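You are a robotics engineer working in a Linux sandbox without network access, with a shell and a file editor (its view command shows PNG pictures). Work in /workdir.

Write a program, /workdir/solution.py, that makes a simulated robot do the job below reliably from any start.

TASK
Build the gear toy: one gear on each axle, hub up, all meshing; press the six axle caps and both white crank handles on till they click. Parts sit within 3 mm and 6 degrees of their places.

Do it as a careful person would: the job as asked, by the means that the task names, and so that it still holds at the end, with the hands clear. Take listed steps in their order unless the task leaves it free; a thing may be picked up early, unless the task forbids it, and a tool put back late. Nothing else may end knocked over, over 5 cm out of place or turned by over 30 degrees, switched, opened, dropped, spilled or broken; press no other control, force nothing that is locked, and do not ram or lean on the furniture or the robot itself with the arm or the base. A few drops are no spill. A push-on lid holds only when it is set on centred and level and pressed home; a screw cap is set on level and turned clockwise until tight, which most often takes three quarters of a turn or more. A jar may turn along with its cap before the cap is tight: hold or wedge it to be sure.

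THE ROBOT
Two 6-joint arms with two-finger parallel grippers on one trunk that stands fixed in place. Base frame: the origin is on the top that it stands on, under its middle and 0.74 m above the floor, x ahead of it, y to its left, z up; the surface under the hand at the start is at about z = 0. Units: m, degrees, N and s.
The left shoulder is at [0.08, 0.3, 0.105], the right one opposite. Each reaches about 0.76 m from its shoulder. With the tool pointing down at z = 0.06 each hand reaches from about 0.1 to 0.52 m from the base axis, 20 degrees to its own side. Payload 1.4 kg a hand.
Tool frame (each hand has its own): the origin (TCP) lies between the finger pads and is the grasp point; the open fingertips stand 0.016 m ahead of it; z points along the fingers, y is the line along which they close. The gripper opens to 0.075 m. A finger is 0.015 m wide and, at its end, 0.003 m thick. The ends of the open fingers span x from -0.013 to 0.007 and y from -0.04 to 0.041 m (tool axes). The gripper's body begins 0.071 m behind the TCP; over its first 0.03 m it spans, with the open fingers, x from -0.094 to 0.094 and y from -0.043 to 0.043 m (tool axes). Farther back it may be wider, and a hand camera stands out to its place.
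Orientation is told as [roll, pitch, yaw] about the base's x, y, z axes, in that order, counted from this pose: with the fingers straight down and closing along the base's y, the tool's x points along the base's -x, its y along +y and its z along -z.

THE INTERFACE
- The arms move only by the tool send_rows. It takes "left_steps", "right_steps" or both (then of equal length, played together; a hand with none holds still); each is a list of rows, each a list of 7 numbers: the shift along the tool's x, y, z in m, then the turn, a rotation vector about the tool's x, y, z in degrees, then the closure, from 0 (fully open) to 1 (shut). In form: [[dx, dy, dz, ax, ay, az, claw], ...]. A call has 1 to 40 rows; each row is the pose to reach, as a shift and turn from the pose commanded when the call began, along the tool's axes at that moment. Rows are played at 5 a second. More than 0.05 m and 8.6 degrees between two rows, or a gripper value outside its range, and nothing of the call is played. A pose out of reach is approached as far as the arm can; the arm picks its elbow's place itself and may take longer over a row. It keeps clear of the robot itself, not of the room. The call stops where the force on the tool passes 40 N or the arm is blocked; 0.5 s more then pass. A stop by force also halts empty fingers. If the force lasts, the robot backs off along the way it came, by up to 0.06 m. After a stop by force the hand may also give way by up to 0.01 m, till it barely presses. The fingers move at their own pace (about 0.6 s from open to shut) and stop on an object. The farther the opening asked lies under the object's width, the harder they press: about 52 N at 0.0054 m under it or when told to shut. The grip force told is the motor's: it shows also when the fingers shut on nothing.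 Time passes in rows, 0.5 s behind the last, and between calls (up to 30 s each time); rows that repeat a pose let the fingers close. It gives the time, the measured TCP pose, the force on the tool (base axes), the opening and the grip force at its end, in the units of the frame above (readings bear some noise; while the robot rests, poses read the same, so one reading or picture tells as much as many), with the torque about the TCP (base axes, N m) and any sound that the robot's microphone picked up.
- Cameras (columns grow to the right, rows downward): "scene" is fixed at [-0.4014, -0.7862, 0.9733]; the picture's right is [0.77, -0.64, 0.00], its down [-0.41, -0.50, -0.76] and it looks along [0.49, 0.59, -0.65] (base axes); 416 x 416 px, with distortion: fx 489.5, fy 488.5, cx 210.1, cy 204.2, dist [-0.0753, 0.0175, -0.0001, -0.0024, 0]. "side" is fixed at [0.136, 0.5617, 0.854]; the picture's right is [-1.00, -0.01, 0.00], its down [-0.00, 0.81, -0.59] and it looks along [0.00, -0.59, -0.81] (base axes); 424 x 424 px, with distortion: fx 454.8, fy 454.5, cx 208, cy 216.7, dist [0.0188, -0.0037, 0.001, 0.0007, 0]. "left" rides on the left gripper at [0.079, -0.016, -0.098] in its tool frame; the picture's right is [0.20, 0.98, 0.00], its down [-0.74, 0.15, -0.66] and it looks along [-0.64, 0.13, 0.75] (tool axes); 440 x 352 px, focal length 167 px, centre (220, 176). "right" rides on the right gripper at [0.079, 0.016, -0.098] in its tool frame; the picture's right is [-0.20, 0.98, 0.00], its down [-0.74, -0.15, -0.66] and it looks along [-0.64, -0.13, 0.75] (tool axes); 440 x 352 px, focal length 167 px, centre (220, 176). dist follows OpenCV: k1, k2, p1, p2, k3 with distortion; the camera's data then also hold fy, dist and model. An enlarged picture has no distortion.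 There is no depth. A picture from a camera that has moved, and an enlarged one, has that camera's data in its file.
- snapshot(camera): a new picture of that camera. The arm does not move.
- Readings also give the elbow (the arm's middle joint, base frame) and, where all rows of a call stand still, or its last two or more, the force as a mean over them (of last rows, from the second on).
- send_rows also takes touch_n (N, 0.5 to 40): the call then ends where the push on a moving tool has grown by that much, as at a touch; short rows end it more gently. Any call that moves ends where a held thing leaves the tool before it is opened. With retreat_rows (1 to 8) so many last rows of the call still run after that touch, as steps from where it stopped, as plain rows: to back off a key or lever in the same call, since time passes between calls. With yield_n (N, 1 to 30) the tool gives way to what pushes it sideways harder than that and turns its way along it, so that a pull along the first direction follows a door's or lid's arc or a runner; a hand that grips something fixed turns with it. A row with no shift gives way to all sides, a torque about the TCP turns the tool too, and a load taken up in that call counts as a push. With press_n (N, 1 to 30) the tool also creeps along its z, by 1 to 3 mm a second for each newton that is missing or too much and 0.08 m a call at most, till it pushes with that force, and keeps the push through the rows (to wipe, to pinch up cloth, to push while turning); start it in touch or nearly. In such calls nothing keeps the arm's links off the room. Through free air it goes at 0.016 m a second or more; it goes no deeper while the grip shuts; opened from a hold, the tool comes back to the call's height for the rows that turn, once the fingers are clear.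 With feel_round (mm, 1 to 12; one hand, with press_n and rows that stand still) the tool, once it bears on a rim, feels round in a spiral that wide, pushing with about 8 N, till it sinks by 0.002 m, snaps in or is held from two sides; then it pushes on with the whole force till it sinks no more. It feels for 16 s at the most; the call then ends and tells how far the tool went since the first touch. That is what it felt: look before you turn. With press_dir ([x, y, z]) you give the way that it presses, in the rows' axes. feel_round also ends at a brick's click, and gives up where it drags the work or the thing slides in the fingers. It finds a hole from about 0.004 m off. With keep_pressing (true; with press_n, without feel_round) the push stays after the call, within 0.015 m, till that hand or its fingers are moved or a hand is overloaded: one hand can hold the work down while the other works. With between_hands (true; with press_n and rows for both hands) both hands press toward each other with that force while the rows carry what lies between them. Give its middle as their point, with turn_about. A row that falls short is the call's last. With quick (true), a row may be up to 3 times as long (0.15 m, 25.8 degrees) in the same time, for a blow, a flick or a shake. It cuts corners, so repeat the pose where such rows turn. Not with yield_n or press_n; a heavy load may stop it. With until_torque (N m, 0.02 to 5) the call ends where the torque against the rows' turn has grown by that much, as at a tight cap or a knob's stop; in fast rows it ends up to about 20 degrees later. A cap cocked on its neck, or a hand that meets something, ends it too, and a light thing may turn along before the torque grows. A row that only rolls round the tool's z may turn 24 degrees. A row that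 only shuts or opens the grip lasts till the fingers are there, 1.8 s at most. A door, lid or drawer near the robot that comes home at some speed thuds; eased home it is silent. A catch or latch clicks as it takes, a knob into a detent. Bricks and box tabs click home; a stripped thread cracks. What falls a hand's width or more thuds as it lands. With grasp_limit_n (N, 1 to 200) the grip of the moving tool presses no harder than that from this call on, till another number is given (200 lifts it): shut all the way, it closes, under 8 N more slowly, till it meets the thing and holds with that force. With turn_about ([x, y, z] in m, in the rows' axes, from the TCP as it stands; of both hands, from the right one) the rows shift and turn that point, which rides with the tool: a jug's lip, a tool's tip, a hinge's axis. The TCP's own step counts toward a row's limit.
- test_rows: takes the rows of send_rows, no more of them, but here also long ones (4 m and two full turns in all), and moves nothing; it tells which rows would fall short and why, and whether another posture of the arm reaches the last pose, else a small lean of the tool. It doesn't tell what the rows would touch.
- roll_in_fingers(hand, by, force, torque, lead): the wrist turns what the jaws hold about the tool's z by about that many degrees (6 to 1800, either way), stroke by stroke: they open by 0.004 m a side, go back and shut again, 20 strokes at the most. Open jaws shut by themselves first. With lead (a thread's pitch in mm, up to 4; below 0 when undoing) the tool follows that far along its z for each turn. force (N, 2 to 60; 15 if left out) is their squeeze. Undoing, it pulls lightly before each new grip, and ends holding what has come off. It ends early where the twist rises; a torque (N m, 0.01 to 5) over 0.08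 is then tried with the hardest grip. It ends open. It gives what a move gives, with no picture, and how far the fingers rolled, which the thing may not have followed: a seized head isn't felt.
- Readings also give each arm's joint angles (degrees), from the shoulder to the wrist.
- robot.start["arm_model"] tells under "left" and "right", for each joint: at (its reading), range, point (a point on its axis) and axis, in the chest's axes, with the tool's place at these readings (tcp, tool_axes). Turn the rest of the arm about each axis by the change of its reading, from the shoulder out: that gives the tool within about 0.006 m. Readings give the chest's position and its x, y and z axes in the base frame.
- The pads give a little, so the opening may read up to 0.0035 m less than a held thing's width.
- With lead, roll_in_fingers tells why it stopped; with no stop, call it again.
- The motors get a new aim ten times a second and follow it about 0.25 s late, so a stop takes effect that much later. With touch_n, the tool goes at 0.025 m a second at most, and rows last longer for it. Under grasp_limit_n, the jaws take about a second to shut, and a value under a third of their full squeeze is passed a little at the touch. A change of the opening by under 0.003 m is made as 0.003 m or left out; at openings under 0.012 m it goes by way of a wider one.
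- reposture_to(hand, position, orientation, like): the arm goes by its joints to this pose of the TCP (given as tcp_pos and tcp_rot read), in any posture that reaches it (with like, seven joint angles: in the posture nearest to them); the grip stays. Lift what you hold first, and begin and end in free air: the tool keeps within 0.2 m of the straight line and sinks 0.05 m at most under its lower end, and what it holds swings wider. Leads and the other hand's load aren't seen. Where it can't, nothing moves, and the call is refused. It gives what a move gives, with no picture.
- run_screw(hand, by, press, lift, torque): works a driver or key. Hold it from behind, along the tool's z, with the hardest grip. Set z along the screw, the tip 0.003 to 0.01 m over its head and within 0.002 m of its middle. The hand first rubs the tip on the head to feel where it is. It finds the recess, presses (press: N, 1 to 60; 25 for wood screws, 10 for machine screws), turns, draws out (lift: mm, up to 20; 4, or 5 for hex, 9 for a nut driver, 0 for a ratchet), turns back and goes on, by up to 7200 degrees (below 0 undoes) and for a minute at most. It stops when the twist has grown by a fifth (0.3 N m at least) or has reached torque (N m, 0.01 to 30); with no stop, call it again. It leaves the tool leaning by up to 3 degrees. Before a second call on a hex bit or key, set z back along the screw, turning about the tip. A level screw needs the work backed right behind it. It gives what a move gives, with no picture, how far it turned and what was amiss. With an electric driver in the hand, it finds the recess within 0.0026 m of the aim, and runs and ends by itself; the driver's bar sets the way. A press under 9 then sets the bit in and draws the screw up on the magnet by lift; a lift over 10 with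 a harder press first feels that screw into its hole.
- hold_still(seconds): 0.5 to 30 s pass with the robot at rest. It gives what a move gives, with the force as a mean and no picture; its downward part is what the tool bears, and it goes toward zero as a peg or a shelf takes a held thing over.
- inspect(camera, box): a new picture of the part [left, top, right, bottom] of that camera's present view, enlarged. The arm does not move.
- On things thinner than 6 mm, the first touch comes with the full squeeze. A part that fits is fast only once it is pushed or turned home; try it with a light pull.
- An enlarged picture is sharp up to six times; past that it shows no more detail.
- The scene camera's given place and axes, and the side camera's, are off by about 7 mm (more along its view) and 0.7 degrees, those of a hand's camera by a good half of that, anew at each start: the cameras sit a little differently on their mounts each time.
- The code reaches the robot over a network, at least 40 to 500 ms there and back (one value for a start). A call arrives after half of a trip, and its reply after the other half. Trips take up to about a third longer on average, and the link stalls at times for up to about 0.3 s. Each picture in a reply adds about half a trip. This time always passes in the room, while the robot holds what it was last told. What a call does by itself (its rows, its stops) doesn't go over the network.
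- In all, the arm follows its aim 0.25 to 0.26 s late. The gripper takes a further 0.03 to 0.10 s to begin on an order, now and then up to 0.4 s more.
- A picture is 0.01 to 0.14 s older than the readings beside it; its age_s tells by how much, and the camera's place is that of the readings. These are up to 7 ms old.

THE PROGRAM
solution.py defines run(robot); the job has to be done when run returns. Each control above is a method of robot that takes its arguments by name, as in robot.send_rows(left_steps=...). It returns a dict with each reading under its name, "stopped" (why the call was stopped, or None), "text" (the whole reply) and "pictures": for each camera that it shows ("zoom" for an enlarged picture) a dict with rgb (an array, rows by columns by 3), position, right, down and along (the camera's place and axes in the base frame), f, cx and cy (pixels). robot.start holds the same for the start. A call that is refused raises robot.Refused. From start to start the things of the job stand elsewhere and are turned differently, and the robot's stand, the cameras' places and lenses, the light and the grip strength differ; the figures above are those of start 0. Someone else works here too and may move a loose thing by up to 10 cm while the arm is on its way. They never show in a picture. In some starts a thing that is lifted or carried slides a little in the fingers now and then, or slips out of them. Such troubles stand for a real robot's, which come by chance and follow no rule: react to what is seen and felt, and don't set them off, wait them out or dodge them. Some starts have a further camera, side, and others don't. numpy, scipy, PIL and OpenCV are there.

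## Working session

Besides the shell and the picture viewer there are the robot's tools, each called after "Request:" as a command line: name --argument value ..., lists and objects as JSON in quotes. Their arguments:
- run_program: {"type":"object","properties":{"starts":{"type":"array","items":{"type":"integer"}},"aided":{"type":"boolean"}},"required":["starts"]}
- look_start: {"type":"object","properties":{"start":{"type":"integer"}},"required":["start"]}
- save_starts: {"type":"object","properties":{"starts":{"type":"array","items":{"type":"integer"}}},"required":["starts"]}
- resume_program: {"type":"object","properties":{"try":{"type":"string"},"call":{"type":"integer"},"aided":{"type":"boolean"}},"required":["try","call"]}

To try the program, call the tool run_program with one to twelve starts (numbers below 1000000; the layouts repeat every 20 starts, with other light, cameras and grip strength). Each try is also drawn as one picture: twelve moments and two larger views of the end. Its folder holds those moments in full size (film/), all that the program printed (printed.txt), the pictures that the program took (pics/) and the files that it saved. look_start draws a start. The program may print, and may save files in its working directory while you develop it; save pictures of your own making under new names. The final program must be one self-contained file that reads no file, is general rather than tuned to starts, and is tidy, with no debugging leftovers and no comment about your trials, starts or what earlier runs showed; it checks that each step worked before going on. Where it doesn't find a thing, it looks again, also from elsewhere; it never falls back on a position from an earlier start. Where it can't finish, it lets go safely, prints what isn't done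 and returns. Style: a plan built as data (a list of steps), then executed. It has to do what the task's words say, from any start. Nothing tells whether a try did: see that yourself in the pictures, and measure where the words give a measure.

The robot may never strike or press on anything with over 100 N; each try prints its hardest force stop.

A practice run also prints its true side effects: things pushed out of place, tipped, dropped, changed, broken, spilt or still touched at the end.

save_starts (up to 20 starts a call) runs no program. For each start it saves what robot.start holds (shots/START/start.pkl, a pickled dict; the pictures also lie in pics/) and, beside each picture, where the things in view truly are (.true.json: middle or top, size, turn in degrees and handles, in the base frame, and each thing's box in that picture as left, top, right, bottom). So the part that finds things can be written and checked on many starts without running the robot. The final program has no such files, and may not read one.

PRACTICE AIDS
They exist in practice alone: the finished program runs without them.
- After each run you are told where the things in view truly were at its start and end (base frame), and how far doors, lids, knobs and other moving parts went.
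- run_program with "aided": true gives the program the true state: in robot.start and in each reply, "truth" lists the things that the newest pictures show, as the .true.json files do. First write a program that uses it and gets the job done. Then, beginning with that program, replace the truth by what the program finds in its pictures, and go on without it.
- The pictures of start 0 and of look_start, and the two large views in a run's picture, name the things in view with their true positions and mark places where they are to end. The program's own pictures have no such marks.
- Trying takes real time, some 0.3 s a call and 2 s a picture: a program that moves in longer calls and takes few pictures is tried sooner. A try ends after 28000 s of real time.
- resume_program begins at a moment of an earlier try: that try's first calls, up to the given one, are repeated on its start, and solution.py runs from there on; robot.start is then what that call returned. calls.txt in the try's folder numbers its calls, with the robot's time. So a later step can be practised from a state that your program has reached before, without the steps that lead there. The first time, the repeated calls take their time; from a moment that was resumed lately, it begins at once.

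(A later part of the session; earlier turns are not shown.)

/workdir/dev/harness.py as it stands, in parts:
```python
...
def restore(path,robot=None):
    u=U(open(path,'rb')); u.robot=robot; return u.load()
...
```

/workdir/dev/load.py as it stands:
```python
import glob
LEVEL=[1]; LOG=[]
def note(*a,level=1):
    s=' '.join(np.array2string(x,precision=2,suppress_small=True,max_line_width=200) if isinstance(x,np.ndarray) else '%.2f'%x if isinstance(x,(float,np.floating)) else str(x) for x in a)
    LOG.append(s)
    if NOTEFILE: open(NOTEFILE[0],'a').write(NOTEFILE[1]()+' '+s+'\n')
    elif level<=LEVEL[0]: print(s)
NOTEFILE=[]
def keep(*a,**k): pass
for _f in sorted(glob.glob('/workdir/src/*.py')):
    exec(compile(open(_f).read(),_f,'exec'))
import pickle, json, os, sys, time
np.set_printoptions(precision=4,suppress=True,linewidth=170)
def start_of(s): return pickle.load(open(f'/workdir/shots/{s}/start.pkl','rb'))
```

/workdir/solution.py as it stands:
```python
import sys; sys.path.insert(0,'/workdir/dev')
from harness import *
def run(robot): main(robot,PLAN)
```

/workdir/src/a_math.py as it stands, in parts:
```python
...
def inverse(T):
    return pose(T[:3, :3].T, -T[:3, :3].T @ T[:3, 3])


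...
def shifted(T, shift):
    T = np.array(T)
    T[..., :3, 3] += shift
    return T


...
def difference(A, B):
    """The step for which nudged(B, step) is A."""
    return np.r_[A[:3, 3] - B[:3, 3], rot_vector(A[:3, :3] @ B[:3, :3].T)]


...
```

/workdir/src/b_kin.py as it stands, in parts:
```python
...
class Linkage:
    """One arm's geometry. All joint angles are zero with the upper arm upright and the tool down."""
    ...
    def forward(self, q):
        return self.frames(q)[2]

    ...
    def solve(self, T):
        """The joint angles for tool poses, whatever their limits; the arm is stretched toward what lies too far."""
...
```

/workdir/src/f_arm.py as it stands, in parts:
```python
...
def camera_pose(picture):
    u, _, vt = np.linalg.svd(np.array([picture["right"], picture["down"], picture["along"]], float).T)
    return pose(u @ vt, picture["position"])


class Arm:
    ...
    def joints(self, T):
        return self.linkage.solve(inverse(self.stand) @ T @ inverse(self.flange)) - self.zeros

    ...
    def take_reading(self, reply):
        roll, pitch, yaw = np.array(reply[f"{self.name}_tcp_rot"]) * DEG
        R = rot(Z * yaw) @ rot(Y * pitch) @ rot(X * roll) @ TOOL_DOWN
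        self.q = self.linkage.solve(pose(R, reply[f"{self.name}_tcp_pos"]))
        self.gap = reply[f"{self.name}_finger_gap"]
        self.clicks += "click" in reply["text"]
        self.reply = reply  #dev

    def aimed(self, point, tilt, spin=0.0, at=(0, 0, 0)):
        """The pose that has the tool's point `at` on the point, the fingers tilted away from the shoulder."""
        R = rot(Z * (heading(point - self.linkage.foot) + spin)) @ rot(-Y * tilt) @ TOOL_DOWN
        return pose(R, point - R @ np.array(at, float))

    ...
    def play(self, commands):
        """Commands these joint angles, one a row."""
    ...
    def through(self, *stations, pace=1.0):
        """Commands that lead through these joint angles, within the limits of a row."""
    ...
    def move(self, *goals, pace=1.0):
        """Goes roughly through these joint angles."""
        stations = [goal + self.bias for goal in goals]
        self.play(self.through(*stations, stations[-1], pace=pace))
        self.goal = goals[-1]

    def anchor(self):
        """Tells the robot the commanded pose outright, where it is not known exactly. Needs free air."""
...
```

```bash
cd /workdir; cat runs/008_start6/solution.py | cut -c1-220; cat dev/exp.py | cut -c1-200 | head -60
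```

```text
import sys; sys.path.insert(0,'/workdir/dev')
from exp import *
def run(robot):
    robot=Spy(robot); a=Arm(robot,'right'); D=[]
    T=[t for t in robot.truth if 'size' in t]
    G=[np.array([x,y,0.009]) for x in np.arange(.33,.46,.01) for y in np.arange(-.3,-.15,.01)]
    def room(p): return min(np.hypot(*(p-t['centre'])[:2])-(max(t['size'][:2])/2 if 'base' not in t['name'] else .165) for t in T if 'mat' not in t['name'])
    p=max(G,key=room); print(p,room(p))
    K=np.array([80,80,80,20,20,20.])
    def log(tag,F): D.append(dict(tag=tag,F=F,cmd=a.command.copy(),q=a.q.copy(),r={k:v for k,v in a.reply.items() if k not in('pictures','truth')}))
    try:
        a.set_gap(0.0)
        for tilt,spin in ((0,0),(35,0),(30,70)):
            T0=a.aimed(p+Z*0.025,tilt*DEG,spin*DEG,(0,0,.014)); a.move(shifted(T0,Z*.03),T0); log('free',0)
            for k in range(1,14):
                a.play([a.joints(shifted(T0,-Z*.003*k))+a.lag]*3); log('down',k)
            q=a.q.copy(); c=a.command.copy(); J=a.linkage.jacobian(q,apply(a.tool,Z*.014))
            for F in (2,4,6,9,12,15,18,21,24,18,12,6,0):
                ok=a.play(a.ramp(a.command,c+J.T@np.r_[0,0,-F,0,0,0]/K,2)+[c+J.T@np.r_[0,0,-F,0,0,0]/K]*3); log('press',F)
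                if not ok: print('stop',a.reply['text'][-400:]); break
            a.move(T0); log('free',0)
        T0=a.aimed(p+Z*0.025,0,0,(0,0,.014)); a.move(T0); log('free',0)
        r=robot.send_rows(right_steps=[[0,0,.045,0,0,0,1]],touch_n=5); a.take_reading(r); log('touch',0); print(r['text'][-300:],r['stopped'])
        r=robot.send_rows(right_steps=[[0,0,0,0,0,0,1]]*25,press_n=15); a.take_reading(r); log('pressn',0); print(r['text'],r['stopped'])
        r=robot.send_rows(right_steps=[[0,0,0,0,0,0,1]]*5); a.take_reading(r); log('after',0)
        r=robot.send_rows(right_steps=[[0,0,-.04,0,0,0,1]]*5); a.take_reading(r); log('up40',0)
    finally:
        pickle.dump(dict(D=D,start={k:v for k,v in robot.start.items() if k!='pictures'}),open('data.pkl','wb'))
from load import *
class Spy:
    """records calls"""
    def __init__(s,robot): s.r=robot; s.start=robot.start; s.Refused=robot.Refused; s.truth=robot.start.get('truth'); s.log=[]
    def __getattr__(s,n):
        def f(**k):
            r=getattr(s.r,n)(**k)
            if r.get('truth'): s.truth=r['truth']
            if n=='send_rows': s.log.append((k,{a:b for a,b in r.items() if a not in('pictures','truth')}))
            return r
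        return f
    def things(s,name):
        T=s.truth['things'] if isinstance(s.truth,dict) else s.truth
        return [t for t in T if t['name']==name]
def pack(v): return dict(rgb=v.rgb,f=v.f,cx=v.centre[0]+.5,cy=v.centre[1]+.5,camera=v.camera,covered=np.packbits(v.covered))
def unpack(d):
    v=View(d,d['camera']); v.covered=np.unpackbits(d['covered']).reshape(v.covered.shape); return v
def sight(d): return np.array([0.079-0.25*d,0,-0.098+0.96*d])
def park(a): a.move(a.aimed(np.array([0.28,0.33*a.side,0.16]),12*DEG))
def viewpoints(a,p,count):
    C=[]
    for d,tilt,spin,dy in itertools.product((0.2,0.25),(0,12,25,38),(-70,-35,0,35,70),(-0.05,0.05)):
        T=a.aimed(p+Y*dy,tilt*DEG,spin*DEG,sight(d)); q=a.joints(T)
        if T[2,3]>0.105 and a.linkage.margin(q)>4*DEG: C.append((T,q))
    out=[min(C,key=lambda c:np.abs(c[1]-a.q).max())]
    while len(out)<min(count,len(C)): out.append(max(C,key=lambda c:min(np.linalg.norm((c[1]-o[1])*[3,2,2,1,1.5,.6]) for o in out)))
    path=[out.pop(0)]
    while out: path.append(out.pop(int(np.argmin([np.abs(c[1]-path[-1][1]).max() for c in out]))))
    return [c[0] for c in path]
def solve_errors(arms,sightings,base):
    def misses(x):
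        for k,a in enumerate(arms): a.set_errors(x[18*k:18*k+18]*Arm.ERROR_SPREAD)
        B=nudged(base,x[36:]*np.array([.1,.1,.0015,.007,.007,1]))
        return np.r_[x,np.concatenate([difference(a.place(q),B@t)/np.r_[.6*MM,.6*MM,.35*MM,.1*DEG,.1*DEG,.17*DEG] for a,q,t in sightings])]
    r=least_squares(misses,np.zeros(42),loss='soft_l1',f_scale=2.5); e=misses(r.x)
    return nudged(base,r.x[36:]*np.array([.1,.1,.0015,.007,.007,1])),e
def calibrate(arms,n=7):
  for attempt in range(2):
    S=[]; base=None
    for a in arms:
        a.set_errors(np.zeros(18))
    for a in arms:
        a.move(a.aimed(np.array([0.38,0,0.03]),22*DEG,0,sight(0.27))); B=find_bare_base(a.look()).pose
        for T in viewpoints(a,B[:3,3],n):
            a.move(T); v=a.look(); F=find_bare_base(v,[B]); 
            if F is None or F.share<0.6: print('poor',F and F.share); continue
            w=a.look(F.position,2); F=fit(BASE_SHAPE,F.pose,[v,w],spread(20,6),(4,3,2)); B=F.pose
            S.append((a,a.q,inverse(F.pose)@a.tool))
        park(a)
    flat=pose(rot(Z*heading(B[:3,0])),[*B[:2,3],BOARD_LEVEL])
    base,e=solve_errors(arms,S,flat); rms=np.sqrt((e[42:]**2).mean())
    print('calibration',len(S),'rms %.2f'%rms,'prior %.2f'%np.sqrt((e[:42]**2).mean()),base[:3,3].round(4),base[:3,2].round(4),round(heading(base[:3,0])/DEG,1))
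    if rms<2: break
  return base
```

```bash
cd /workdir; cat > solution.py <<'E'
import sys; sys.path.insert(0,'/workdir/dev')
from load import *
def run(robot):
    a=Arm(robot,'left'); D=[]
    def log(tag,**k): D.append(dict(tag=tag,cmd=a.command.copy(),goal=a.goal.copy(),q=a.q.copy(),t=a.reply['time'],r={k:v for k,v in a.reply.items() if k not in('pictures','truth')},**k))
    def hold(s,tag): a.take_reading(robot.hold_still(seconds=s)); log(tag)
    def snap(tag):
        p=robot.snapshot(camera='left'); log(tag,cam=camera_pose(p['pictures']['left']),keys=list(p.keys()),text=p['text'])
    try:
        a.anchor()
        for n,(p,tilt) in enumerate((((0.40,-0.1,0.14),28),((0.33,0.15,0.13),5))):
            T=a.aimed(np.array(p),tilt*DEG); g=a.joints(T); a.move(g); log('move'); snap('snap'); hold(0.5,'hold'); snap('snap')
            way=np.where(a.joints(shifted(T,-Z*5*MM))-g<-0.02*DEG,-1,1)
            for k in range(5):
                end=g+way*a.SLACK
                a.play(a.through(*[end-way*a.RUN_UP*s for s in (1,1,.5,.2,.05,0,0)],pace=.5)); log('A%d'%n); hold(0.5,'A%dh'%n)
                if k==0: hold(3,'A%dhh'%n)
            for k in range(4):
                a.play(a.through(*[end-way*a.RUN_UP*s for s in (1,1,1,*np.linspace(1,0,12),0,0)],pace=.5)); log('B%d'%n)
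            for k in range(4):
                a.play(a.through(*[g+way*a.SLACK*2.5*(-1)**(j//2)*(1-j/24) for j in range(25)],g,pace=.5)); log('C%d'%n)
            for k in range(4):
                a.play(a.through(*[g+way*a.SLACK*4*(-1)**j*(1-j/16) for j in range(17)],g,pace=.5)); log('D%d'%n)
            for sign in (1,-1,-1,1):
              for k in range(8):
                a.play([a.command+sign*way*a.SLACK*0.4]); log('E%d'%n)
            snap('snap'); hold(2,'hold'); snap('snap')
    finally:
        pickle.dump(dict(D=D,start={k:v for k,v in robot.start.items() if k!='pictures'},cam=camera_pose(robot.start['pictures']['left'])),open('data.pkl','wb'))
E
```

```text
(no output)
```

Request:
run_program --starts '[6]' --aided true

```text
start 6: the program ran to its end; ended at 252 s after 125 calls; force stops 0; side effects: none; picture: runs/012_start6/film.png
truly, at the start (base frame, m): gear toy base middle [0.39, 0.01, 0.037], turned -90.0 degrees; toy gear middle [0.469, -0.282, 0.022], turned -127.0 degrees; toy gear middle [0.524, 0.147, 0.022], turned 98.0 degrees; toy gear middle [0.515, -0.166, 0.022], turned -120.0 degrees; toy gear middle [0.425, 0.339, 0.022], turned 86.0 degrees; toy gear middle [0.282, -0.295, 0.022], turned -162.0 degrees; toy gear middle [0.33, 0.324, 0.022], turned -82.0 degrees; axle cap middle [0.217, 0.117, 0.016], turned 10.0 degrees; axle cap middle [0.217, 0.244, 0.016], turned 156.0 degrees; axle cap middle [0.222, -0.156, 0.016], turned 70.0 degrees; axle cap middle [0.159, -0.003, 0.007], turned -102.0 degrees; axle cap middle [0.203, 0.032, 0.007], turned -120.0 degrees; axle cap middle [0.157, -0.12, 0.007], turned 101.0 degrees; crank handle middle [0.566, -0.063, 0.007], turned 154.0 degrees; crank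 handle middle [0.508, 0.045, 0.016], turned 70.0 degrees; blue t-shirt middle [0.364, -0.533, 0.032], its own corners (two of the hem, then the upper outer ends) [[0.359, -0.454, 0.001], [0.369, -0.526, 0.001], [0.266, -0.583, 0.001], [0.441, -0.478, 0.001]], the middle of its top edge [0.342, -0.617, 0.005], 20% lying open
truly, at the end (base frame, m): gear toy base middle [0.39, 0.01, 0.037], turned -90.0 degrees; toy gear middle [0.469, -0.282, 0.022], turned -127.0 degrees; toy gear middle [0.524, 0.147, 0.022], turned 98.0 degrees; toy gear middle [0.515, -0.166, 0.022], turned -120.0 degrees; toy gear middle [0.425, 0.339, 0.022], turned 86.0 degrees; toy gear middle [0.282, -0.295, 0.022], turned -162.0 degrees; toy gear middle [0.33, 0.324, 0.022], turned -82.0 degrees; axle cap middle [0.217, 0.117, 0.016], turned 10.0 degrees; axle cap middle [0.217, 0.244, 0.016], turned 156.0 degrees; axle cap middle [0.222, -0.156, 0.016], turned 70.0 degrees; axle cap middle [0.159, -0.003, 0.007], turned -102.0 degrees; axle cap middle [0.203, 0.032, 0.007], turned -120.0 degrees; axle cap middle [0.157, -0.12, 0.007], turned 101.0 degrees; crank handle middle [0.566, -0.063, 0.007], turned 154.0 degrees; crank handle middle [0.508, 0.045, 0.016], turned 70.0 degrees; kit board middle [0.37, 0.01, 0.005], turned -90.0 degrees
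```

```bash
cd /workdir/dev; cat > t24.py <<'E'
from load import *
d=pickle.load(open('/workdir/runs/012_start6/data.pkl','rb')); st=d['start']; D=d['D']
L=Linkage(st['arm_model']['left'],np.array(st['chest position']))
print(D[0]['r']['text']); print([k for k in D[0]['r']]); print(D[1]['keys'],D[1]['text'])
M=None
for e in D:
    s='%-6s %6.1f '%(e['tag'],e['t'])
    f=lambda v:' '.join('%5.2f'%x for x in v)
    if 'cam' in e:
        if M is None: M=inverse(L.forward(D[2]['q']))@D[3]['cam']
        q=L.solve(e['cam']@inverse(M)); s+='cam   '+f((q-e['goal'])/DEG)+' | '+f((L.forward(q)-L.forward(e['goal']))[:3,3]/MM)
    else: s+='q-goal'+f((e['q']-e['goal'])/DEG)+' | '+f((L.forward(e['q'])-L.forward(e['goal']))[:3,3]/MM)+' | cmd '+f((e['cmd']-e['goal'])/DEG)
    print(s)
E
python t24.py | head -92
```

```text
time: 4.0
left_tcp_pos: [0.3961, -0.0969, 0.1416]
left_tcp_rot: [-0.6, -27.5, -49.5]
left_wrist_force: [-1.8, 3.5, -1.4]
left_wrist_torque: [-0.01, 0.02, -0.03]
left_finger_gap: 0.075
left_grasp_force: 0.0
left_joint angles: [49.6, 46.6, 0.0, 36.6, 69.3, 89.5, 0.1]
left_elbow: [0.1969, 0.1391, 0.2869]
right_tcp_pos: [0.3972, -0.2953, 0.1191]
right_tcp_rot: [0.4, 1.7, -0.1]
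right_wrist_force: [1.1, -0.7, 0.0]
right_wrist_torque: [0.0, -0.03, 0.01]
right_finger_gap: 0.075
right_grasp_force: 0.0
right_joint angles: [0.5, 26.3, 0.0, 73.8, 81.6, 89.6, 0.6]
right_elbow: [0.197, -0.2992, 0.3421]
left joints allow a turn about the tool's z of: [120.0, -120.0]
chest position: [0.0, 0.0, 0.105]
chest axes: [[1.0, 0.0, 0.0], [0.0, 1.0, 0.0], [0.0, 0.0, 1.0]]
['stopped', 'text', 'time', 'left_tcp_pos', 'left_tcp_rot', 'left_wrist_force', 'left_wrist_torque', 'left_finger_gap', 'left_grasp_force', 'left_joint angles', 'left_elbow', 'right_tcp_pos', 'right_tcp_rot', 'right_wrist_force', 'right_wrist_torque', 'right_finger_gap', 'right_grasp_force', 'right_joint angles', 'right_elbow', "left joints allow a turn about the tool's z of", 'chest position', 'chest axes']
['stopped', 'text', 'taken', 'truth', 'pictures'] taken
move      4.0 q-goal 0.08 -1.09  1.44  0.15 -0.58  0.05 | -3.90  3.10  1.60 | cmd  0.00  0.00  0.00  0.00  0.00  0.00
snap      4.0 cam    0.07 -1.04  1.33  0.22 -0.57  0.06 | -4.01  3.01  1.67
hold      5.7 q-goal 0.07 -1.03  1.31  0.22 -0.57  0.05 | -3.90  3.00  1.70 | cmd  0.00  0.00  0.00  0.00  0.00  0.00
snap      5.7 cam    0.07 -1.03  1.31  0.22 -0.57  0.05 | -3.90  3.00  1.70
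A0        8.3 q-goal 0.09  0.65  0.11  0.14  0.01  0.22 |  0.20  0.80 -6.50 | cmd  0.22 -0.55  0.45 -0.30  0.35  0.42
A0h       9.5 q-goal 0.09  0.44  0.47 -0.12  0.01  0.22 |  0.20  0.80 -6.30 | cmd  0.22 -0.55  0.45 -0.30  0.35  0.42
A0hh     13.3 q-goal 0.10  0.54  0.22  0.04  0.01  0.21 |  0.30  0.80 -6.00 | cmd  0.22 -0.55  0.45 -0.30  0.35  0.42
A0       15.5 q-goal 0.13  0.58  0.05  0.17 -0.14 -0.08 |  0.30  0.90 -5.60 | cmd  0.22 -0.55  0.45 -0.30  0.35  0.42
A0h      16.8 q-goal 0.13  0.60 -0.01  0.21 -0.14 -0.08 |  0.30  0.90 -5.50 | cmd  0.22 -0.55  0.45 -0.30  0.35  0.42
A0       19.0 q-goal 0.13  0.16  0.57 -0.23 -0.20  0.01 |  0.20  0.70 -4.20 | cmd  0.22 -0.55  0.45 -0.30  0.35  0.42
A0h      20.2 q-goal 0.13  0.18  0.51 -0.19 -0.20  0.01 |  0.20  0.70 -4.10 | cmd  0.22 -0.55  0.45 -0.30  0.35  0.42
A0       22.4 q-goal 0.04  0.25  0.51 -0.26  0.08  0.35 |  0.20  0.30 -4.60 | cmd  0.22 -0.55  0.45 -0.30  0.35  0.42
A0h      23.7 q-goal 0.05  0.11  0.69 -0.40  0.08  0.34 |  0.30  0.30 -4.20 | cmd  0.22 -0.55  0.45 -0.30  0.35  0.42
A0       25.9 q-goal 0.12  0.56  0.27  0.06 -0.00  0.19 |  0.30  1.10 -6.50 | cmd  0.22 -0.55  0.45 -0.30  0.35  0.42
A0h      27.1 q-goal 0.12  0.56  0.27  0.06 -0.00  0.19 |  0.30  1.10 -6.50 | cmd  0.22 -0.55  0.45 -0.30  0.35  0.42
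B0       31.3 q-goal 0.07 -0.18  1.39 -0.71  0.02  0.24 | -0.10  0.90 -5.00 | cmd  0.22 -0.55  0.45 -0.30  0.35  0.42
B0       35.5 q-goal 0.06  0.59  0.11 -0.11 -0.11 -0.02 |  0.50 -0.20 -5.70 | cmd  0.22 -0.55  0.45 -0.30  0.35  0.42
B0       39.7 q-goal 0.03  0.04  1.39 -0.73 -0.10  0.01 | -0.40  0.40 -6.90 | cmd  0.22 -0.55  0.45 -0.30  0.35  0.42
B0       43.9 q-goal 0.07  0.65  0.19 -0.04 -0.07  0.06 |  0.30  0.20 -6.70 | cmd  0.22 -0.55  0.45 -0.30  0.35  0.42
C0       50.0 q-goal 0.07 -0.07  1.09 -0.62 -0.02 -0.03 |  0.30  0.60 -4.50 | cmd  0.00  0.00  0.00  0.00  0.00  0.00
C0       56.2 q-goal-0.02  0.19 -0.06  0.16 -0.02 -0.04 | -0.40  0.20 -1.60 | cmd  0.00  0.00  0.00  0.00  0.00  0.00
C0       62.4 q-goal-0.06  0.33  0.21 -0.04  0.05  0.09 | -0.50 -0.20 -4.00 | cmd  0.00  0.00  0.00  0.00  0.00  0.00
C0       68.7 q-goal-0.03  0.19 -0.13  0.24  0.18 -0.03 | -0.10  0.60 -1.30 | cmd  0.00  0.00  0.00  0.00  0.00  0.00
D0       74.5 q-goal-0.03  0.31 -0.47  0.27  0.08 -0.03 |  0.20 -0.20 -0.50 | cmd  0.00  0.00  0.00  0.00  0.00  0.00
D0       80.2 q-goal 0.02  0.24 -0.22  0.28 -0.04 -0.07 | -0.20  0.40 -1.30 | cmd  0.00  0.00  0.00  0.00  0.00  0.00
D0       86.0 q-goal 0.05  0.16  0.31 -0.07 -0.01 -0.01 |  0.10  0.60 -3.00 | cmd  0.00  0.00  0.00  0.00  0.00  0.00
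D0       91.8 q-goal 0.05 -0.10  1.00 -0.50 -0.01 -0.01 | -0.00  0.70 -3.90 | cmd  0.00  0.00  0.00  0.00  0.00  0.00
E0       92.8 q-goal 0.08 -0.03  0.82 -0.40 -0.02 -0.04 |  0.20  0.80 -3.70 | cmd  0.09 -0.22  0.18 -0.12  0.14  0.17
E0       93.8 q-goal 0.09 -0.02  0.83 -0.41  0.07  0.13 |  0.40  0.90 -3.80 | cmd  0.18 -0.44  0.36 -0.24  0.28  0.34
E0       94.8 q-goal 0.12  0.30  0.07  0.02  0.10  0.19 |  0.90  0.90 -3.10 | cmd  0.26 -0.66  0.54 -0.36  0.42  0.50
E0       95.8 q-goal 0.20 -0.49  1.71 -1.02  0.05  0.48 |  0.90  1.40 -3.60 | cmd  0.35 -0.88  0.72 -0.48  0.56  0.67
E0       96.7 q-goal 0.25 -0.39  1.54 -0.95  0.57  0.70 |  2.40  2.40 -3.70 | cmd  0.44 -1.10  0.90 -0.60  0.70  0.84
E0       97.7 q-goal 0.23 -0.14  0.71 -0.46  0.58  0.71 |  2.50  2.10 -2.00 | cmd  0.53 -1.32  1.08 -0.72  0.84  1.01
E0       98.7 q-goal 0.38 -0.59  1.45 -0.95  0.64  1.02 |  3.40  3.10 -1.40 | cmd  0.62 -1.54  1.26 -0.84  0.98  1.18
E0       99.6 q-goal 0.53 -1.47  2.68 -1.70  0.77  1.06 |  4.30  4.70  0.60 | cmd  0.70 -1.76  1.44 -0.96  1.12  1.34
E0      100.6 q-goal 0.46 -1.12  1.44 -0.81  0.81  1.12 |  3.70  4.50  3.10 | cmd  0.62 -1.54  1.26 -0.84  0.98  1.18
E0      101.6 q-goal 0.44 -1.13  1.49 -0.85  0.77  1.05 |  3.50  4.30  3.00 | cmd  0.53 -1.32  1.08 -0.72  0.84  1.01
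E0      102.9 q-goal 0.47 -0.73  0.32 -0.19  0.76  1.02 |  4.00  4.10  4.90 | cmd  0.44 -1.10  0.90 -0.60  0.70  0.84
E0      103.9 q-goal 0.39 -0.68  0.42 -0.24  0.65  0.84 |  3.30  3.50  4.00 | cmd  0.35 -0.88  0.72 -0.48  0.56  0.67
E0      104.8 q-goal 0.33 -0.73  0.52 -0.28  0.63  0.80 |  2.80  3.20  4.00 | cmd  0.26 -0.66  0.54 -0.36  0.42  0.50
E0      105.8 q-goal 0.28 -1.07  1.33 -0.75  0.66  0.84 |  2.30  3.20  3.20 | cmd  0.18 -0.44  0.36 -0.24  0.28  0.34
E0      106.9 q-goal 0.26 -0.67  0.53 -0.26  0.23  0.42 |  1.60  2.30  3.40 | cmd  0.09 -0.22  0.18 -0.12  0.14  0.17
E0      107.8 q-goal 0.21 -0.73  0.64 -0.30  0.25  0.46 |  1.20  2.10  3.40 | cmd  0.00  0.00  0.00  0.00 -0.00  0.00
E0      108.8 q-goal 0.15 -0.18 -0.38  0.37  0.24  0.08 |  1.10  1.80  3.20 | cmd -0.09  0.22 -0.18  0.12 -0.14 -0.17
E0      109.8 q-goal 0.14 -0.09 -0.50  0.50  0.15  0.08 |  0.70  1.70  2.90 | cmd -0.18  0.44 -0.36  0.24 -0.28 -0.34
E0      110.8 q-goal-0.00  0.03 -0.27  0.35 -0.02 -0.23 | -0.40  0.60  0.80 | cmd -0.26  0.66 -0.54  0.36 -0.42 -0.50
E0      111.8 q-goal-0.15  0.46 -0.75  0.69 -0.14 -0.46 | -1.50 -0.40 -0.90 | cmd -0.35  0.88 -0.72  0.48 -0.56 -0.67
E0      112.8 q-goal-0.18  0.42 -0.84  0.61 -0.02 -0.42 | -1.20 -0.80 -0.00 | cmd -0.44  1.10 -0.90  0.60 -0.70 -0.84
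E0      113.8 q-goal-0.31  0.51 -0.78  0.57 -0.00 -0.58 | -1.90 -1.50 -1.00 | cmd -0.53  1.32 -1.08  0.72 -0.84 -1.01
E0      114.8 q-goal-0.32  1.18 -1.90  1.32 -0.44 -0.66 | -2.80 -2.40 -1.90 | cmd -0.62  1.54 -1.26  0.84 -0.98 -1.18
E0      115.8 q-goal-0.48  1.18 -1.89  1.31 -0.50 -0.96 | -3.90 -3.30 -1.90 | cmd -0.70  1.76 -1.44  0.96 -1.12 -1.34
E0      116.8 q-goal-0.49  1.18 -1.82  1.24 -0.44 -1.04 | -3.70 -3.30 -2.20 | cmd -0.62  1.54 -1.26  0.84 -0.98 -1.18
E0      117.8 q-goal-0.40  0.99 -1.11  0.82 -0.64 -1.04 | -3.60 -3.00 -3.80 | cmd -0.53  1.32 -1.08  0.72 -0.84 -1.01
E0      118.9 q-goal-0.47  1.16 -1.54  0.98 -0.46 -0.88 | -3.50 -3.60 -3.20 | cmd -0.44  1.10 -0.90  0.60 -0.70 -0.84
E0      119.9 q-goal-0.35  1.04 -1.15  0.82 -0.56 -0.90 | -3.10 -2.80 -4.00 | cmd -0.35  0.88 -0.72  0.48 -0.56 -0.67
E0      120.8 q-goal-0.27  1.00 -1.14  0.75 -0.56 -0.70 | -2.50 -2.60 -3.60 | cmd -0.26  0.66 -0.54  0.36 -0.42 -0.50
E0      121.9 q-goal-0.25  1.04 -1.20  0.76 -0.48 -0.54 | -2.20 -2.50 -3.70 | cmd -0.18  0.44 -0.36  0.24 -0.28 -0.34
E0      122.8 q-goal-0.18  0.19  1.15 -0.64 -0.47 -0.52 | -2.10 -1.50 -7.10 | cmd -0.09  0.22 -0.18  0.12 -0.14 -0.17
E0      123.8 q-goal-0.16  0.17  0.63 -0.40 -0.39 -0.18 | -1.80 -1.70 -4.40 | cmd  0.00  0.00  0.00  0.00 -0.00  0.00
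snap    123.8 cam   -0.13  0.31  0.33 -0.29 -0.43 -0.17 | -1.42 -1.88 -4.14
hold    127.0 q-goal-0.14 -0.18  1.27 -0.80 -0.41 -0.20 | -1.80 -1.40 -4.30 | cmd  0.00  0.00  0.00  0.00 -0.00  0.00
snap    127.0 cam   -0.12  0.26  0.44 -0.34 -0.43 -0.17 | -1.41 -1.75 -4.26
move    129.8 q-goal-0.19  0.36 -0.03 -0.83  0.39 -0.06 |  3.40 -1.70 -2.00 | cmd  0.00  0.00  0.00  0.00  0.00  0.00
snap    129.8 cam   -0.08  0.51 -0.09 -0.86  0.33 -0.13 |  4.03 -1.52 -2.53
hold    131.5 q-goal-0.17  0.44 -0.11 -0.74  0.39 -0.07 |  3.40 -1.60 -2.10 | cmd  0.00  0.00  0.00  0.00  0.00  0.00
snap    131.5 cam   -0.08  0.50 -0.07 -0.86  0.33 -0.12 |  3.90 -1.51 -2.56
A1      134.1 q-goal-0.06  0.18  0.01  0.11 -0.09  0.12 | -0.70 -0.40 -0.90 | cmd  0.22 -0.55  0.45 -0.30  0.35  0.42
A1h     135.4 q-goal-0.05  0.17  0.04  0.09 -0.09  0.10 | -0.70 -0.30 -1.00 | cmd  0.22 -0.55  0.45 -0.30  0.35  0.42
A1hh    139.2 q-goal-0.03  0.13  0.10  0.08 -0.09  0.08 | -0.80 -0.10 -1.00 | cmd  0.22 -0.55  0.45 -0.30  0.35  0.42
A1      141.4 q-goal-0.04  0.22  0.08  0.10 -0.11 -0.10 | -0.80 -0.10 -1.40 | cmd  0.22 -0.55  0.45 -0.30  0.35  0.42
```

```bash
cd /workdir/dev; cat > t25.py <<'E'
from harness import *
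import glob
for s in (3,6,7):
    sc=restore(glob.glob(f'/workdir/runs/011_start{s}/ck/*calib*')[0]); st=start_of(s)
    class R: start=st
    for a in sc.arms:
        b=Arm(R,a.name); u=[MM,MM,MM,DEG,DEG,DEG]
        print(s,a.name,'listed',(difference(a.listed_mount,b.listed_mount)/u).round(2),'mount',(difference(a.mount,a.listed_mount)/u).round(2))
        print('     zeros',(a.zeros/DEG).round(2),'stand',(difference(a.stand,np.eye(4))/u).round(1),'flange',(difference(a.flange,np.eye(4))/u).round(1))
st=start_of(6); p=st['pictures']['left']; print({k:v for k,v in p.items() if k!='rgb'}); print(st['arm_model']['left'])
E
python t25.py; cat ../runs/011_start6/pics/$(ls ../runs/011_start6/pics | grep json | sed -n 100p); python t24.py | tail -62 | grep -v "^E1" 
```

```text
3 left listed [ 0.17  0.14 -0.14  0.03  0.02 -0.07] mount [ 3.15 -4.96 -3.26 -0.39 -0.13 -0.37]
     zeros [-0.16  0.3  -0.04 -2.56  1.4  -0.19] stand [ 0.2  3.8 -1.4  0.3 -0.3 -0.2] flange [-0.4  0.4  0.3 -0.   0.5 -0.1]
3 right listed [ 0.68 -0.35  0.29  0.06  0.   -0.03] mount [-6.12  2.54  4.48  0.15 -0.57  0.33]
     zeros [ 0.18  0.79 -0.49 -2.99  0.89 -2.15] stand [-1.  -3.9 -2.8 -0.4 -0.6  0.2] flange [ 0.4  0.2  0.5 -0.   0.5 -0. ]
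6 left listed [ 0.27  0.77 -0.03 -0.1   0.01 -0.18] mount [ 0.24 -1.89 -0.48 -0.01  0.13  0.04]
     zeros [-0.22  1.22 -0.94 -4.29  0.15 -1.05] stand [-11.8   1.   -0.1   0.1  -0.6  -0.2] flange [-0.1  1.   0.5  0.1  0.5 -0.3]
6 right listed [-0.05 -0.32 -0.11  0.   -0.01  0.03] mount [  9.76   2.29 -10.34   0.43  -0.22   0.2 ]
     zeros [-0.05  0.75 -0.13  2.18 -1.59  0.58] stand [11.9 -1.  -2.8 -0.3 -0.4 -0. ] flange [ 0.6  0.3 -0.1 -0.3  0.4 -0.1]
7 left listed [ 0.11  0.36  0.01 -0.02  0.02 -0.06] mount [-1.13  1.13  0.73 -0.58 -0.38 -0.23]
     zeros [ 0.05 -0.1  -0.08  2.57  1.82 -1.26] stand [ 2.7  0.1 -3.   0.3  0.1  0.1] flange [ 0.3 -0.1  0.1  0.3  0.5  0.1]
7 right listed [-0.39  0.06  0.32  0.03 -0.12  0.01] mount [ 2.38  3.36  3.13  0.08 -0.29  0.56]
     zeros [ 0.02  0.68 -0.06 -0.13  0.75  1.42] stand [-1.9 -0.3 -3.  -0.4 -0.7  0. ] flange [-0.1 -0.3  0.3 -0.2  0.5  0.1]
{'position': array([0.3205, 0.2801, 0.2183]), 'right': array([-0.2049,  0.9787, -0.0043]), 'down': array([0.7452, 0.1589, 0.6477]), 'along': array([ 0.6346,  0.1295, -0.7618]), 'f': 166.9, 'cx': 220.0, 'cy': 176.0, 'age_s': 0.039}
{'at': [0.51, 25.38, 0.0, 74.78, 80.45, 89.5, 0.58], 'range': [[-148.0, 173.0], [-88.0, 118.0], [0.0, 0.0], [2.0, 175.0], [-88.0, 88.0], [2.0, 178.0], [-118.0, 118.0]], 'point': [[0.06, 0.3, -0.0409], [0.08, 0.2998, 0.0], [0.08, 0.2998, 0.0], [0.1931, 0.2988, 0.2386], [0.4449, 0.2965, 0.2544], [0.4836, 0.2962, 0.18], [0.4437, 0.2963, 0.1451]], 'axis': [[0.0, 0.0, -1.0], [0.0089, 1.0, 0.0], [0.0, 0.0, 0.0], [0.0089, 1.0, 0.0], [0.0089, 1.0, 0.0], [0.9999, -0.0089, -0.0106], [0.0106, 0.0087, 0.9999]], 'slides': [False, False, False, False, False, False, False], 'tcp': [0.3983, 0.2951, 0.0146], 'tool_axes': [[-0.9999, -0.0012, 0.0106], [-0.0012, 1.0, -0.0087], [-0.0106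, -0.0087, -0.9999]]}
{"position": [0.0752, -0.1589, 0.2216], "right": [-0.8627, 0.5032, 0.0502], "down": [0.3911, 0.6009, 0.6971], "along": [0.3206, 0.621, -0.7152], "f": 166.9, "cx": 220.0, "cy": 176.0, "age_s": 0.045}move    129.8 q-goal-0.19  0.36 -0.03 -0.83  0.39 -0.06 |  3.40 -1.70 -2.00 | cmd  0.00  0.00  0.00  0.00  0.00  0.00
snap    129.8 cam   -0.08  0.51 -0.09 -0.86  0.33 -0.13 |  4.03 -1.52 -2.53
hold    131.5 q-goal-0.17  0.44 -0.11 -0.74  0.39 -0.07 |  3.40 -1.60 -2.10 | cmd  0.00  0.00  0.00  0.00  0.00  0.00
snap    131.5 cam   -0.08  0.50 -0.07 -0.86  0.33 -0.12 |  3.90 -1.51 -2.56
A1      134.1 q-goal-0.06  0.18  0.01  0.11 -0.09  0.12 | -0.70 -0.40 -0.90 | cmd  0.22 -0.55  0.45 -0.30  0.35  0.42
A1h     135.4 q-goal-0.05  0.17  0.04  0.09 -0.09  0.10 | -0.70 -0.30 -1.00 | cmd  0.22 -0.55  0.45 -0.30  0.35  0.42
A1hh    139.2 q-goal-0.03  0.13  0.10  0.08 -0.09  0.08 | -0.80 -0.10 -1.00 | cmd  0.22 -0.55  0.45 -0.30  0.35  0.42
A1      141.4 q-goal-0.04  0.22  0.08  0.10 -0.11 -0.10 | -0.80 -0.10 -1.40 | cmd  0.22 -0.55  0.45 -0.30  0.35  0.42
A1h     142.7 q-goal-0.04  0.22  0.08  0.10 -0.11 -0.10 | -0.80 -0.10 -1.40 | cmd  0.22 -0.55  0.45 -0.30  0.35  0.42
A1      144.9 q-goal-0.05  0.06  0.16 -0.12 -0.09  0.11 | -0.40 -0.50 -1.00 | cmd  0.22 -0.55  0.45 -0.30  0.35  0.42
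A1h     146.2 q-goal-0.04  0.05  0.17 -0.12 -0.09  0.09 | -0.40 -0.40 -1.00 | cmd  0.22 -0.55  0.45 -0.30  0.35  0.42
A1      148.4 q-goal 0.01  0.35 -0.10  0.15 -0.20 -0.06 | -0.30 -0.40 -1.30 | cmd  0.22 -0.55  0.45 -0.30  0.35  0.42
A1h     149.7 q-goal 0.00  0.33 -0.08  0.15 -0.20 -0.05 | -0.40 -0.40 -1.30 | cmd  0.22 -0.55  0.45 -0.30  0.35  0.42
A1      151.8 q-goal 0.04  0.02  0.31 -0.13 -0.20  0.02 | -0.80 -0.00 -1.40 | cmd  0.22 -0.55  0.45 -0.30  0.35  0.42
A1h     153.1 q-goal 0.05  0.01  0.33 -0.13 -0.20  0.00 | -0.80  0.10 -1.40 | cmd  0.22 -0.55  0.45 -0.30  0.35  0.42
B1      157.3 q-goal 0.09  0.30  0.07  0.14 -0.11 -0.14 | -0.50  0.60 -1.70 | cmd  0.22 -0.55  0.45 -0.30  0.35  0.42
B1      161.4 q-goal 0.05 -0.06  0.14  0.12 -0.09  0.10 | -1.00  0.50 -0.20 | cmd  0.22 -0.55  0.45 -0.30  0.35  0.42
B1      165.6 q-goal-0.01  0.25  0.00  0.15  0.00  0.06 | -0.50  0.20 -1.20 | cmd  0.22 -0.55  0.45 -0.30  0.35  0.42
B1      169.8 q-goal-0.01  0.51 -0.41  0.60 -0.11 -0.14 | -0.70  0.10 -0.70 | cmd  0.22 -0.55  0.45 -0.30  0.35  0.42
C1      175.8 q-goal-0.03  0.08  0.14 -0.03  0.02  0.18 | -0.50  0.00 -1.00 | cmd  0.00  0.00  0.00  0.00  0.00  0.00
C1      181.8 q-goal-0.02  0.25 -0.05  0.10 -0.09  0.07 | -0.30 -0.30 -1.00 | cmd  0.00  0.00  0.00  0.00  0.00  0.00
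C1      187.8 q-goal-0.08  0.16  0.04 -0.10  0.10  0.04 |  0.20 -0.30 -1.00 | cmd  0.00  0.00  0.00  0.00  0.00  0.00
C1      193.8 q-goal-0.07  0.20  0.06  0.05  0.00  0.03 | -0.50 -0.20 -1.20 | cmd  0.00  0.00  0.00  0.00  0.00  0.00
D1      199.3 q-goal 0.02  0.23 -0.01 -0.01  0.09 -0.07 |  0.40  0.30 -1.10 | cmd  0.00  0.00  0.00  0.00  0.00  0.00
D1      204.9 q-goal 0.03  0.03  0.19 -0.02  0.10  0.03 | -0.40  0.70 -0.90 | cmd  0.00  0.00  0.00  0.00  0.00  0.00
D1      210.5 q-goal-0.02  0.15  0.13  0.12 -0.00 -0.03 | -0.90  0.40 -1.20 | cmd  0.00  0.00  0.00  0.00  0.00  0.00
D1      216.0 q-goal-0.06  0.05  0.03  0.12  0.11  0.12 | -0.60  0.20 -0.30 | cmd  0.00  0.00  0.00  0.00  0.00  0.00
snap    247.7 cam   -0.09  0.88 -0.40  0.18 -0.24 -0.33 |  0.63 -1.42 -2.79
hold    250.9 q-goal-0.17  0.76 -0.26  0.20 -0.23 -0.37 | -0.20 -1.40 -2.70 | cmd  0.00  0.00  0.00  0.00 -0.00  0.00
snap    250.9 cam   -0.10  0.86 -0.38  0.17 -0.23 -0.32 |  0.54 -1.39 -2.78
```

```bash
cd /workdir/dev; ls ../runs/011_start7/ck; cat > t26.py <<'E'
from harness import *
import glob
sc=restore(sorted(glob.glob('/workdir/runs/011_start7/ck/*'))[-1]); print([a.clicks for a in sc.arms])
d=pickle.load(open('/workdir/runs/012_start6/data.pkl','rb')); D=d['D']
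P=np.array([e['r']['right_tcp_pos']+e['r']['right_tcp_rot']+e['r']['right_joint angles'] for e in D if 'cam' not in e]); print(P[5:].std(0)*np.r_[1e3,1e3,1e3,np.ones(10)]); print(P[5:12])
E
python t26.py; sed -n '/STEP axle cap/,$p' ../runs/011_start3/notes.txt | grep "press\|line up\|load" | head -24 | cut -c1-170; grep -n "slide\|STEP" ../runs/011_start3/notes.txt | cut -c1-150
```

```text
0063_calibrated.pkl
0259_step0.pkl
0314_step1.pkl
0357_step2.pkl
0403_step3.pkl
0464_step4.pkl
0510_step5.pkl
0622_step6.pkl
1038_step7.pkl
[0, 0]
[0.0483 0.075  0.0286 0.     0.     0.0384 0.     0.     0.     0.     0.     0.     0.    ]
[[ 0.3972 -0.2953  0.1191  0.4     1.7    -0.1     0.5    26.3     0.     73.8    81.6    89.6     0.6   ]
 [ 0.3972 -0.2953  0.1191  0.4     1.7    -0.1     0.5    26.3     0.     73.8    81.6    89.6     0.6   ]
 [ 0.3972 -0.2953  0.1191  0.4     1.7    -0.1     0.5    26.3     0.     73.8    81.6    89.6     0.6   ]
 [ 0.3972 -0.2953  0.1191  0.4     1.7    -0.1     0.5    26.3     0.     73.8    81.6    89.6     0.6   ]
 [ 0.3972 -0.2953  0.1191  0.4     1.7    -0.1     0.5    26.3     0.     73.8    81.6    89.6     0.6   ]
 [ 0.3972 -0.2953  0.1191  0.4     1.7    -0.1     0.5    26.3     0.     73.8    81.6    89.6     0.6   ]
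 [ 0.3972 -0.2953  0.1191  0.4     1.7    -0.1     0.5    26.3     0.     73.8    81.6    89.6     0.6   ]]
 739   773   load 0.71 37.93 17.10 [ 0.01 -0.05 -0.3  -0.24  0.94  0.04]
 742   776   load 0.68 36.72 17.10 [-0.24  0.14  0.14  0.21 -0.33 -0.03]
 744   776  line up [ 1.89  5.64 16.91] [ 1.76 -3.52  0.01]
 749   785   load 0.69 37.76 17.10 [-0.13  0.37  0.17  0.02  0.77 -0.  ]
 751   785  line up [ 1.48 -0.92 -0.94] [-0.34  0.84 -0.  ]
 756   793   load 0.66 35.61 17.10 [ 0.37 -0.29 -0.29 -0.58  0.31  0.09]
 758   793  line up [ 0.13 -0.6   1.98] [ 0.37  0.38 -0.01]
 759   797  press 5 [ 0.   -0.99  3.  ] [-0.25 -0.01  0.16] [-0.3  0.   0.4] 0 []
 760   798  press 10 [-0.25 -0.26  1.08] [-0.1   0.16  0.09] [ 0.  -0.9  5.9] 0 []
 761   799  press 15 [-0.17 -0.38  0.05] [-0.14  0.25  0.09] [-0.7 -1.6  9.9] 0 []
 762   800  press 20 [-0.44 -0.17 -0.23] [-0.1   0.16  0.09] [ 0.8 -0.4 16.3] 0 []
 763   801  press 25 [-0.4  -0.5  -0.38] [-0.17  0.34  0.08] [-1.4 -0.7 19.4] 0 []
 764   802  press 29 [-1.36 -0.51 -1.33] [-0.16  0.56  0.1 ] [-1.  -0.5 25.3] 0 []
 765   804  press 33 [-2.96 -0.82 -5.33] [-0.42  1.21  0.09] [ 0.3 -0.7 27.6] 0 []
 769   810   load 0.69 35.92 17.10 [-0.09  0.31 -1.56  0.28  0.65 -0.05]
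 771   810  line up [  0.61  -0.01 -11.55] [ 1.64  1.84 -0.08]
 776   819   load 0.70 38.41 17.10 [ 0.71 -0.24 -0.01  0.4   2.35 -0.08]
 778   819  line up [  0.4   -0.83 -11.31] [ 0.84  2.11 -0.19]
 783   828   load 0.69 39.08 17.10 [ 0.1  -0.39  0.04  1.22  1.43 -0.29]
 785   828  line up [  0.75  -1.5  -11.15] [ 0.74  0.95 -0.13]
 788   832   load 0.72 41.39 17.10 [ 0.29  0.15 -0.13  0.79  1.87 -0.2 ]
 790   832  line up [  0.45  -1.88 -10.98] [ 1.13  1.28 -0.23]
 795   841   load 0.67 40.41 17.10 [ 0.37 -0.03  0.08  0.24  3.18 -0.04]
 797   841  line up [  0.14  -2.35 -10.92] [ 1.53  1.84 -0.45]
72: 224   130 STEP purple gear at axle 1 left cost 4.50 from [354.38 262.4   20.33] [0. 0. 1.] hold [ 0.69  0.16 -0.71] via None
98: 256   178  slide 27.80 2.88 [ 0.45 -0.33  2.88] [ 0.3 -0.4  0.9]
99: 257   181  slide 6.00 2.11 [ 0.08 -0.35  2.11] [ 0.8 -0.5  0.6]
100: 258   183  slide -1.50 4.81 [ 0.4  -0.59  4.81] [ 0.  -0.2  1.4]
122: 282   213  slide 27.80 0.75 [0.08 0.71 0.75] [ 0.4 -0.3  0.7]
123: 283   216  slide 6.00 3.28 [ 0.62 -0.33  3.28] [ 0.9 -2.   1.6]
124: 284   217  slide -1.50 3.61 [ 0.74 -0.46  3.61] [-0.4 -2.   1.5]
126: 288   222 STEP orange gear at axle 2 right cost 0.81 from [ 367.54 -429.14   20.98] [0.01 0.   1.  ] hold [ 0.25  0.05 -0.97] via None
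173: 341   291  slide 27.80 0.38 [-0.25  0.29  0.38] [ 0.7 -0.5  0.5]
174: 342   294  slide 6.00 2.29 [0.45 0.35 2.29] [ 1.1 -0.2  0.6]
175: 343   296  slide -1.50 1.61 [0.65 0.36 1.61] [ 0.4 -0.3  0.7]
177: 347   300 STEP green gear at axle 3 left cost 2.08 from [491.81 192.1   19.61] [0. 0. 1.] hold [ 0.5   0.   -0.87] via None
221: 397   360  slide 27.80 1.17 [ 0.14 -0.08  1.17] [ 2.  -3.1  0.3]
222: 398   363  slide 6.00 1.60 [ 0.82 -0.63  1.6 ] [ 2.1 -3.7 -0.4]
223: 399   365  slide -1.50 0.92 [ 0.72 -0.78  0.92] [ 0.6 -1.6  0.8]
225: 403   370 STEP blue gear at axle 4 right cost 0.85 from [ 339.   -307.68   20.22] [0.02 0.   1.  ] hold [ 0.24  0.09 -0.97] via None
274: 459   436  slide 27.80 2.71 [0.71 0.83 2.71] [2.9 1.6 1. ]
275: 460   439  slide 6.00 3.80 [0.68 0.88 3.8 ] [0.4 0.3 0.8]
276: 461   440  slide -1.50 4.35 [0.55 1.14 4.35] [ 0.8 -0.1  2.2]
307: 494   472  slide 27.80 1.87 [-0.32  0.32  1.87] [2.1 0.8 0.4]
308: 495   475  slide 6.00 4.40 [0.4  0.89 4.4 ] [ 0.3 -0.5  0.9]
333: 522   502  slide 27.80 0.78 [-0.83  0.18  0.78] [2.4 1.2 0.2]
334: 523   505  slide 6.00 3.10 [0.69 0.43 3.1 ] [1.5 0.2 1.7]
335: 524   506  slide -1.50 4.70 [1.34 0.06 4.7 ] [0.1 0.6 0.9]
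341: 537   530 STEP blue gear at axle 4 right cost 0.86 from [121.06  84.67  14.43] [0.02 0.   1.  ] hold [ 0.24  0.09 -0.97] via None
375: 576   579  slide 27.80 -1.47 [-0.53 -0.5  -1.47] [-0.9 -0.7  0.6]
376: 577   582  slide 6.00 -0.27 [ 0.26  0.57 -0.27] [ 1.3 -1.   1. ]
377: 578   584  slide -1.50 1.29 [0.54 0.53 1.29] [ 0.6 -0.1  1.4]
379: 582   589 STEP yellow gear at axle 5 left cost 0.99 from [379.26 136.86  20.47] [0.01 0.01 1.  ] hold [ 0.24  0.1  -0.97] via None
417: 628   643  slide 27.80 1.10 [-0.21  0.52  1.1 ] [ 3.5 -3.4  0.3]
418: 629   646  slide 6.00 2.78 [ 0.36 -0.37  2.78] [ 2.9 -3.   1.7]
419: 630   647  slide -1.50 3.21 [ 0.59 -0.31  3.21] [ 2.8 -3.1  1.2]
421: 634   652 STEP red gear at axle 6 right cost 1.30 from [ 521.34 -357.07   19.94] [0.01 0.01 1.  ] hold [ 0.38  0.   -0.92] via None
459: 680   701  slide 27.80 2.53 [0.03 0.25 2.53] [ 4.   2.  -0.1]
460: 681   704  slide 6.00 1.39 [-0.3   0.65  1.39] [1.3 0.5 0.3]
461: 682   706  slide -1.50 4.63 [-0.16  0.62  4.63] [0.9 0.3 0.5]
495: 718   744  slide 27.80 0.86 [-0.79 -0.29  0.86] [2.9 2.3 0.5]
496: 719   746  slide 6.00 3.18 [-0.13  1.18  3.18] [0.7 0.6 0.3]
497: 720   748  slide -1.50 2.96 [0.37 0.72 2.96] [1.4 0.4 0.2]
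499: 724   753 STEP axle cap at axle 1 right cost 0.13 from [ 228.7  -192.3    19.17] [0.   0.01 1.  ] hold [ 0.13  0.   -0.99] via None
```

```bash
cd /workdir/dev; cat > t27.py <<'E'
from harness import *
import glob
for run,lo,hi in (('011_start7',660,690),('011_start7',1068,1084),('011_start3',755,772)):
  for f in sorted(glob.glob(f'/workdir/runs/{run}/kept/*.pkl')):
    n=int(os.path.basename(f)[:4])
    if lo<=n<=hi:
        d=pickle.load(open(f,'rb')); T=d['truth']; T=T['things'] if isinstance(T,dict) else T
        print(run,os.path.basename(f),[(t['name'][:8],t['centre'],t.get('tilt')) for t in T if t['name'] in('gear toy base',) or (t['name']=='axle cap' and t['centre'][2]>.04)])
print(T[0]); print([t for t in T if 'cap' in t['name']][0])
E
python t27.py
```

```text
011_start7 0660_load.pkl [('gear toy', [0.34, 0.01, 0.037], 0), ('axle cap', [0.325, -0.109, 0.076], 1)]
011_start7 0662_base.pkl [('gear toy', [0.34, 0.01, 0.037], 0), ('axle cap', [0.325, -0.109, 0.076], 1)]
011_start7 0667_load.pkl [('gear toy', [0.34, 0.01, 0.037], 0), ('axle cap', [0.324, -0.108, 0.078], 1)]
011_start7 0669_base.pkl [('gear toy', [0.34, 0.01, 0.037], 0), ('axle cap', [0.324, -0.108, 0.078], 1)]
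011_start7 0680_load.pkl [('gear toy', [0.34, 0.01, 0.042], 2), ('axle cap', [0.325, -0.106, 0.073], 1)]
011_start7 0682_base.pkl [('gear toy', [0.34, 0.01, 0.042], 2), ('axle cap', [0.325, -0.106, 0.073], 2)]
011_start7 0687_load.pkl [('gear toy', [0.34, 0.006, 0.048], 4), ('axle cap', [0.323, -0.109, 0.084], 5)]
011_start7 0689_base.pkl [('gear toy', [0.339, 0.006, 0.048], 4), ('axle cap', [0.323, -0.109, 0.084], 5)]
011_start7 1068_load.pkl [('gear toy', [0.259, 0.142, 0.043], 7), ('axle cap', [0.153, 0.086, 0.069], 7), ('axle cap', [0.2, 0.097, 0.084], 7)]
011_start7 1070_base.pkl [('gear toy', [0.259, 0.142, 0.043], 7), ('axle cap', [0.153, 0.086, 0.069], 7), ('axle cap', [0.2, 0.097, 0.084], 7)]
011_start7 1081_load.pkl [('gear toy', [0.256, 0.142, 0.048], 7), ('axle cap', [0.15, 0.088, 0.078], 7), ('axle cap', [0.198, 0.097, 0.078], 6)]
011_start7 1083_base.pkl [('gear toy', [0.256, 0.142, 0.048], 7), ('axle cap', [0.15, 0.088, 0.078], 7), ('axle cap', [0.198, 0.097, 0.078], 6)]
011_start3 0756_load.pkl [('gear toy', [0.39, -0.09, 0.037], 0), ('axle cap', [0.373, -0.208, 0.079], 1)]
011_start3 0758_base.pkl [('gear toy', [0.39, -0.09, 0.037], 0), ('axle cap', [0.373, -0.208, 0.079], 1)]
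011_start3 0769_load.pkl [('gear toy', [0.39, -0.09, 0.042], 2), ('axle cap', [0.374, -0.206, 0.074], 1)]
011_start3 0771_base.pkl [('gear toy', [0.39, -0.09, 0.042], 2), ('axle cap', [0.374, -0.206, 0.074], 1)]
{'name': 'gear toy base', 'centre': [0.39, -0.09, 0.042], 'size': [0.324, 0.136, 0.057], 'yaw': -90.0, 'tilt': 2, 'foot_top_z': [0.008, 0.077]}
{'name': 'axle cap', 'centre': [0.271, 0.265, 0.016], 'size': [0.019, 0.019, 0.014], 'yaw': 103.0, 'tilt': 0, 'foot_top_z': [0.009, 0.024]}
```

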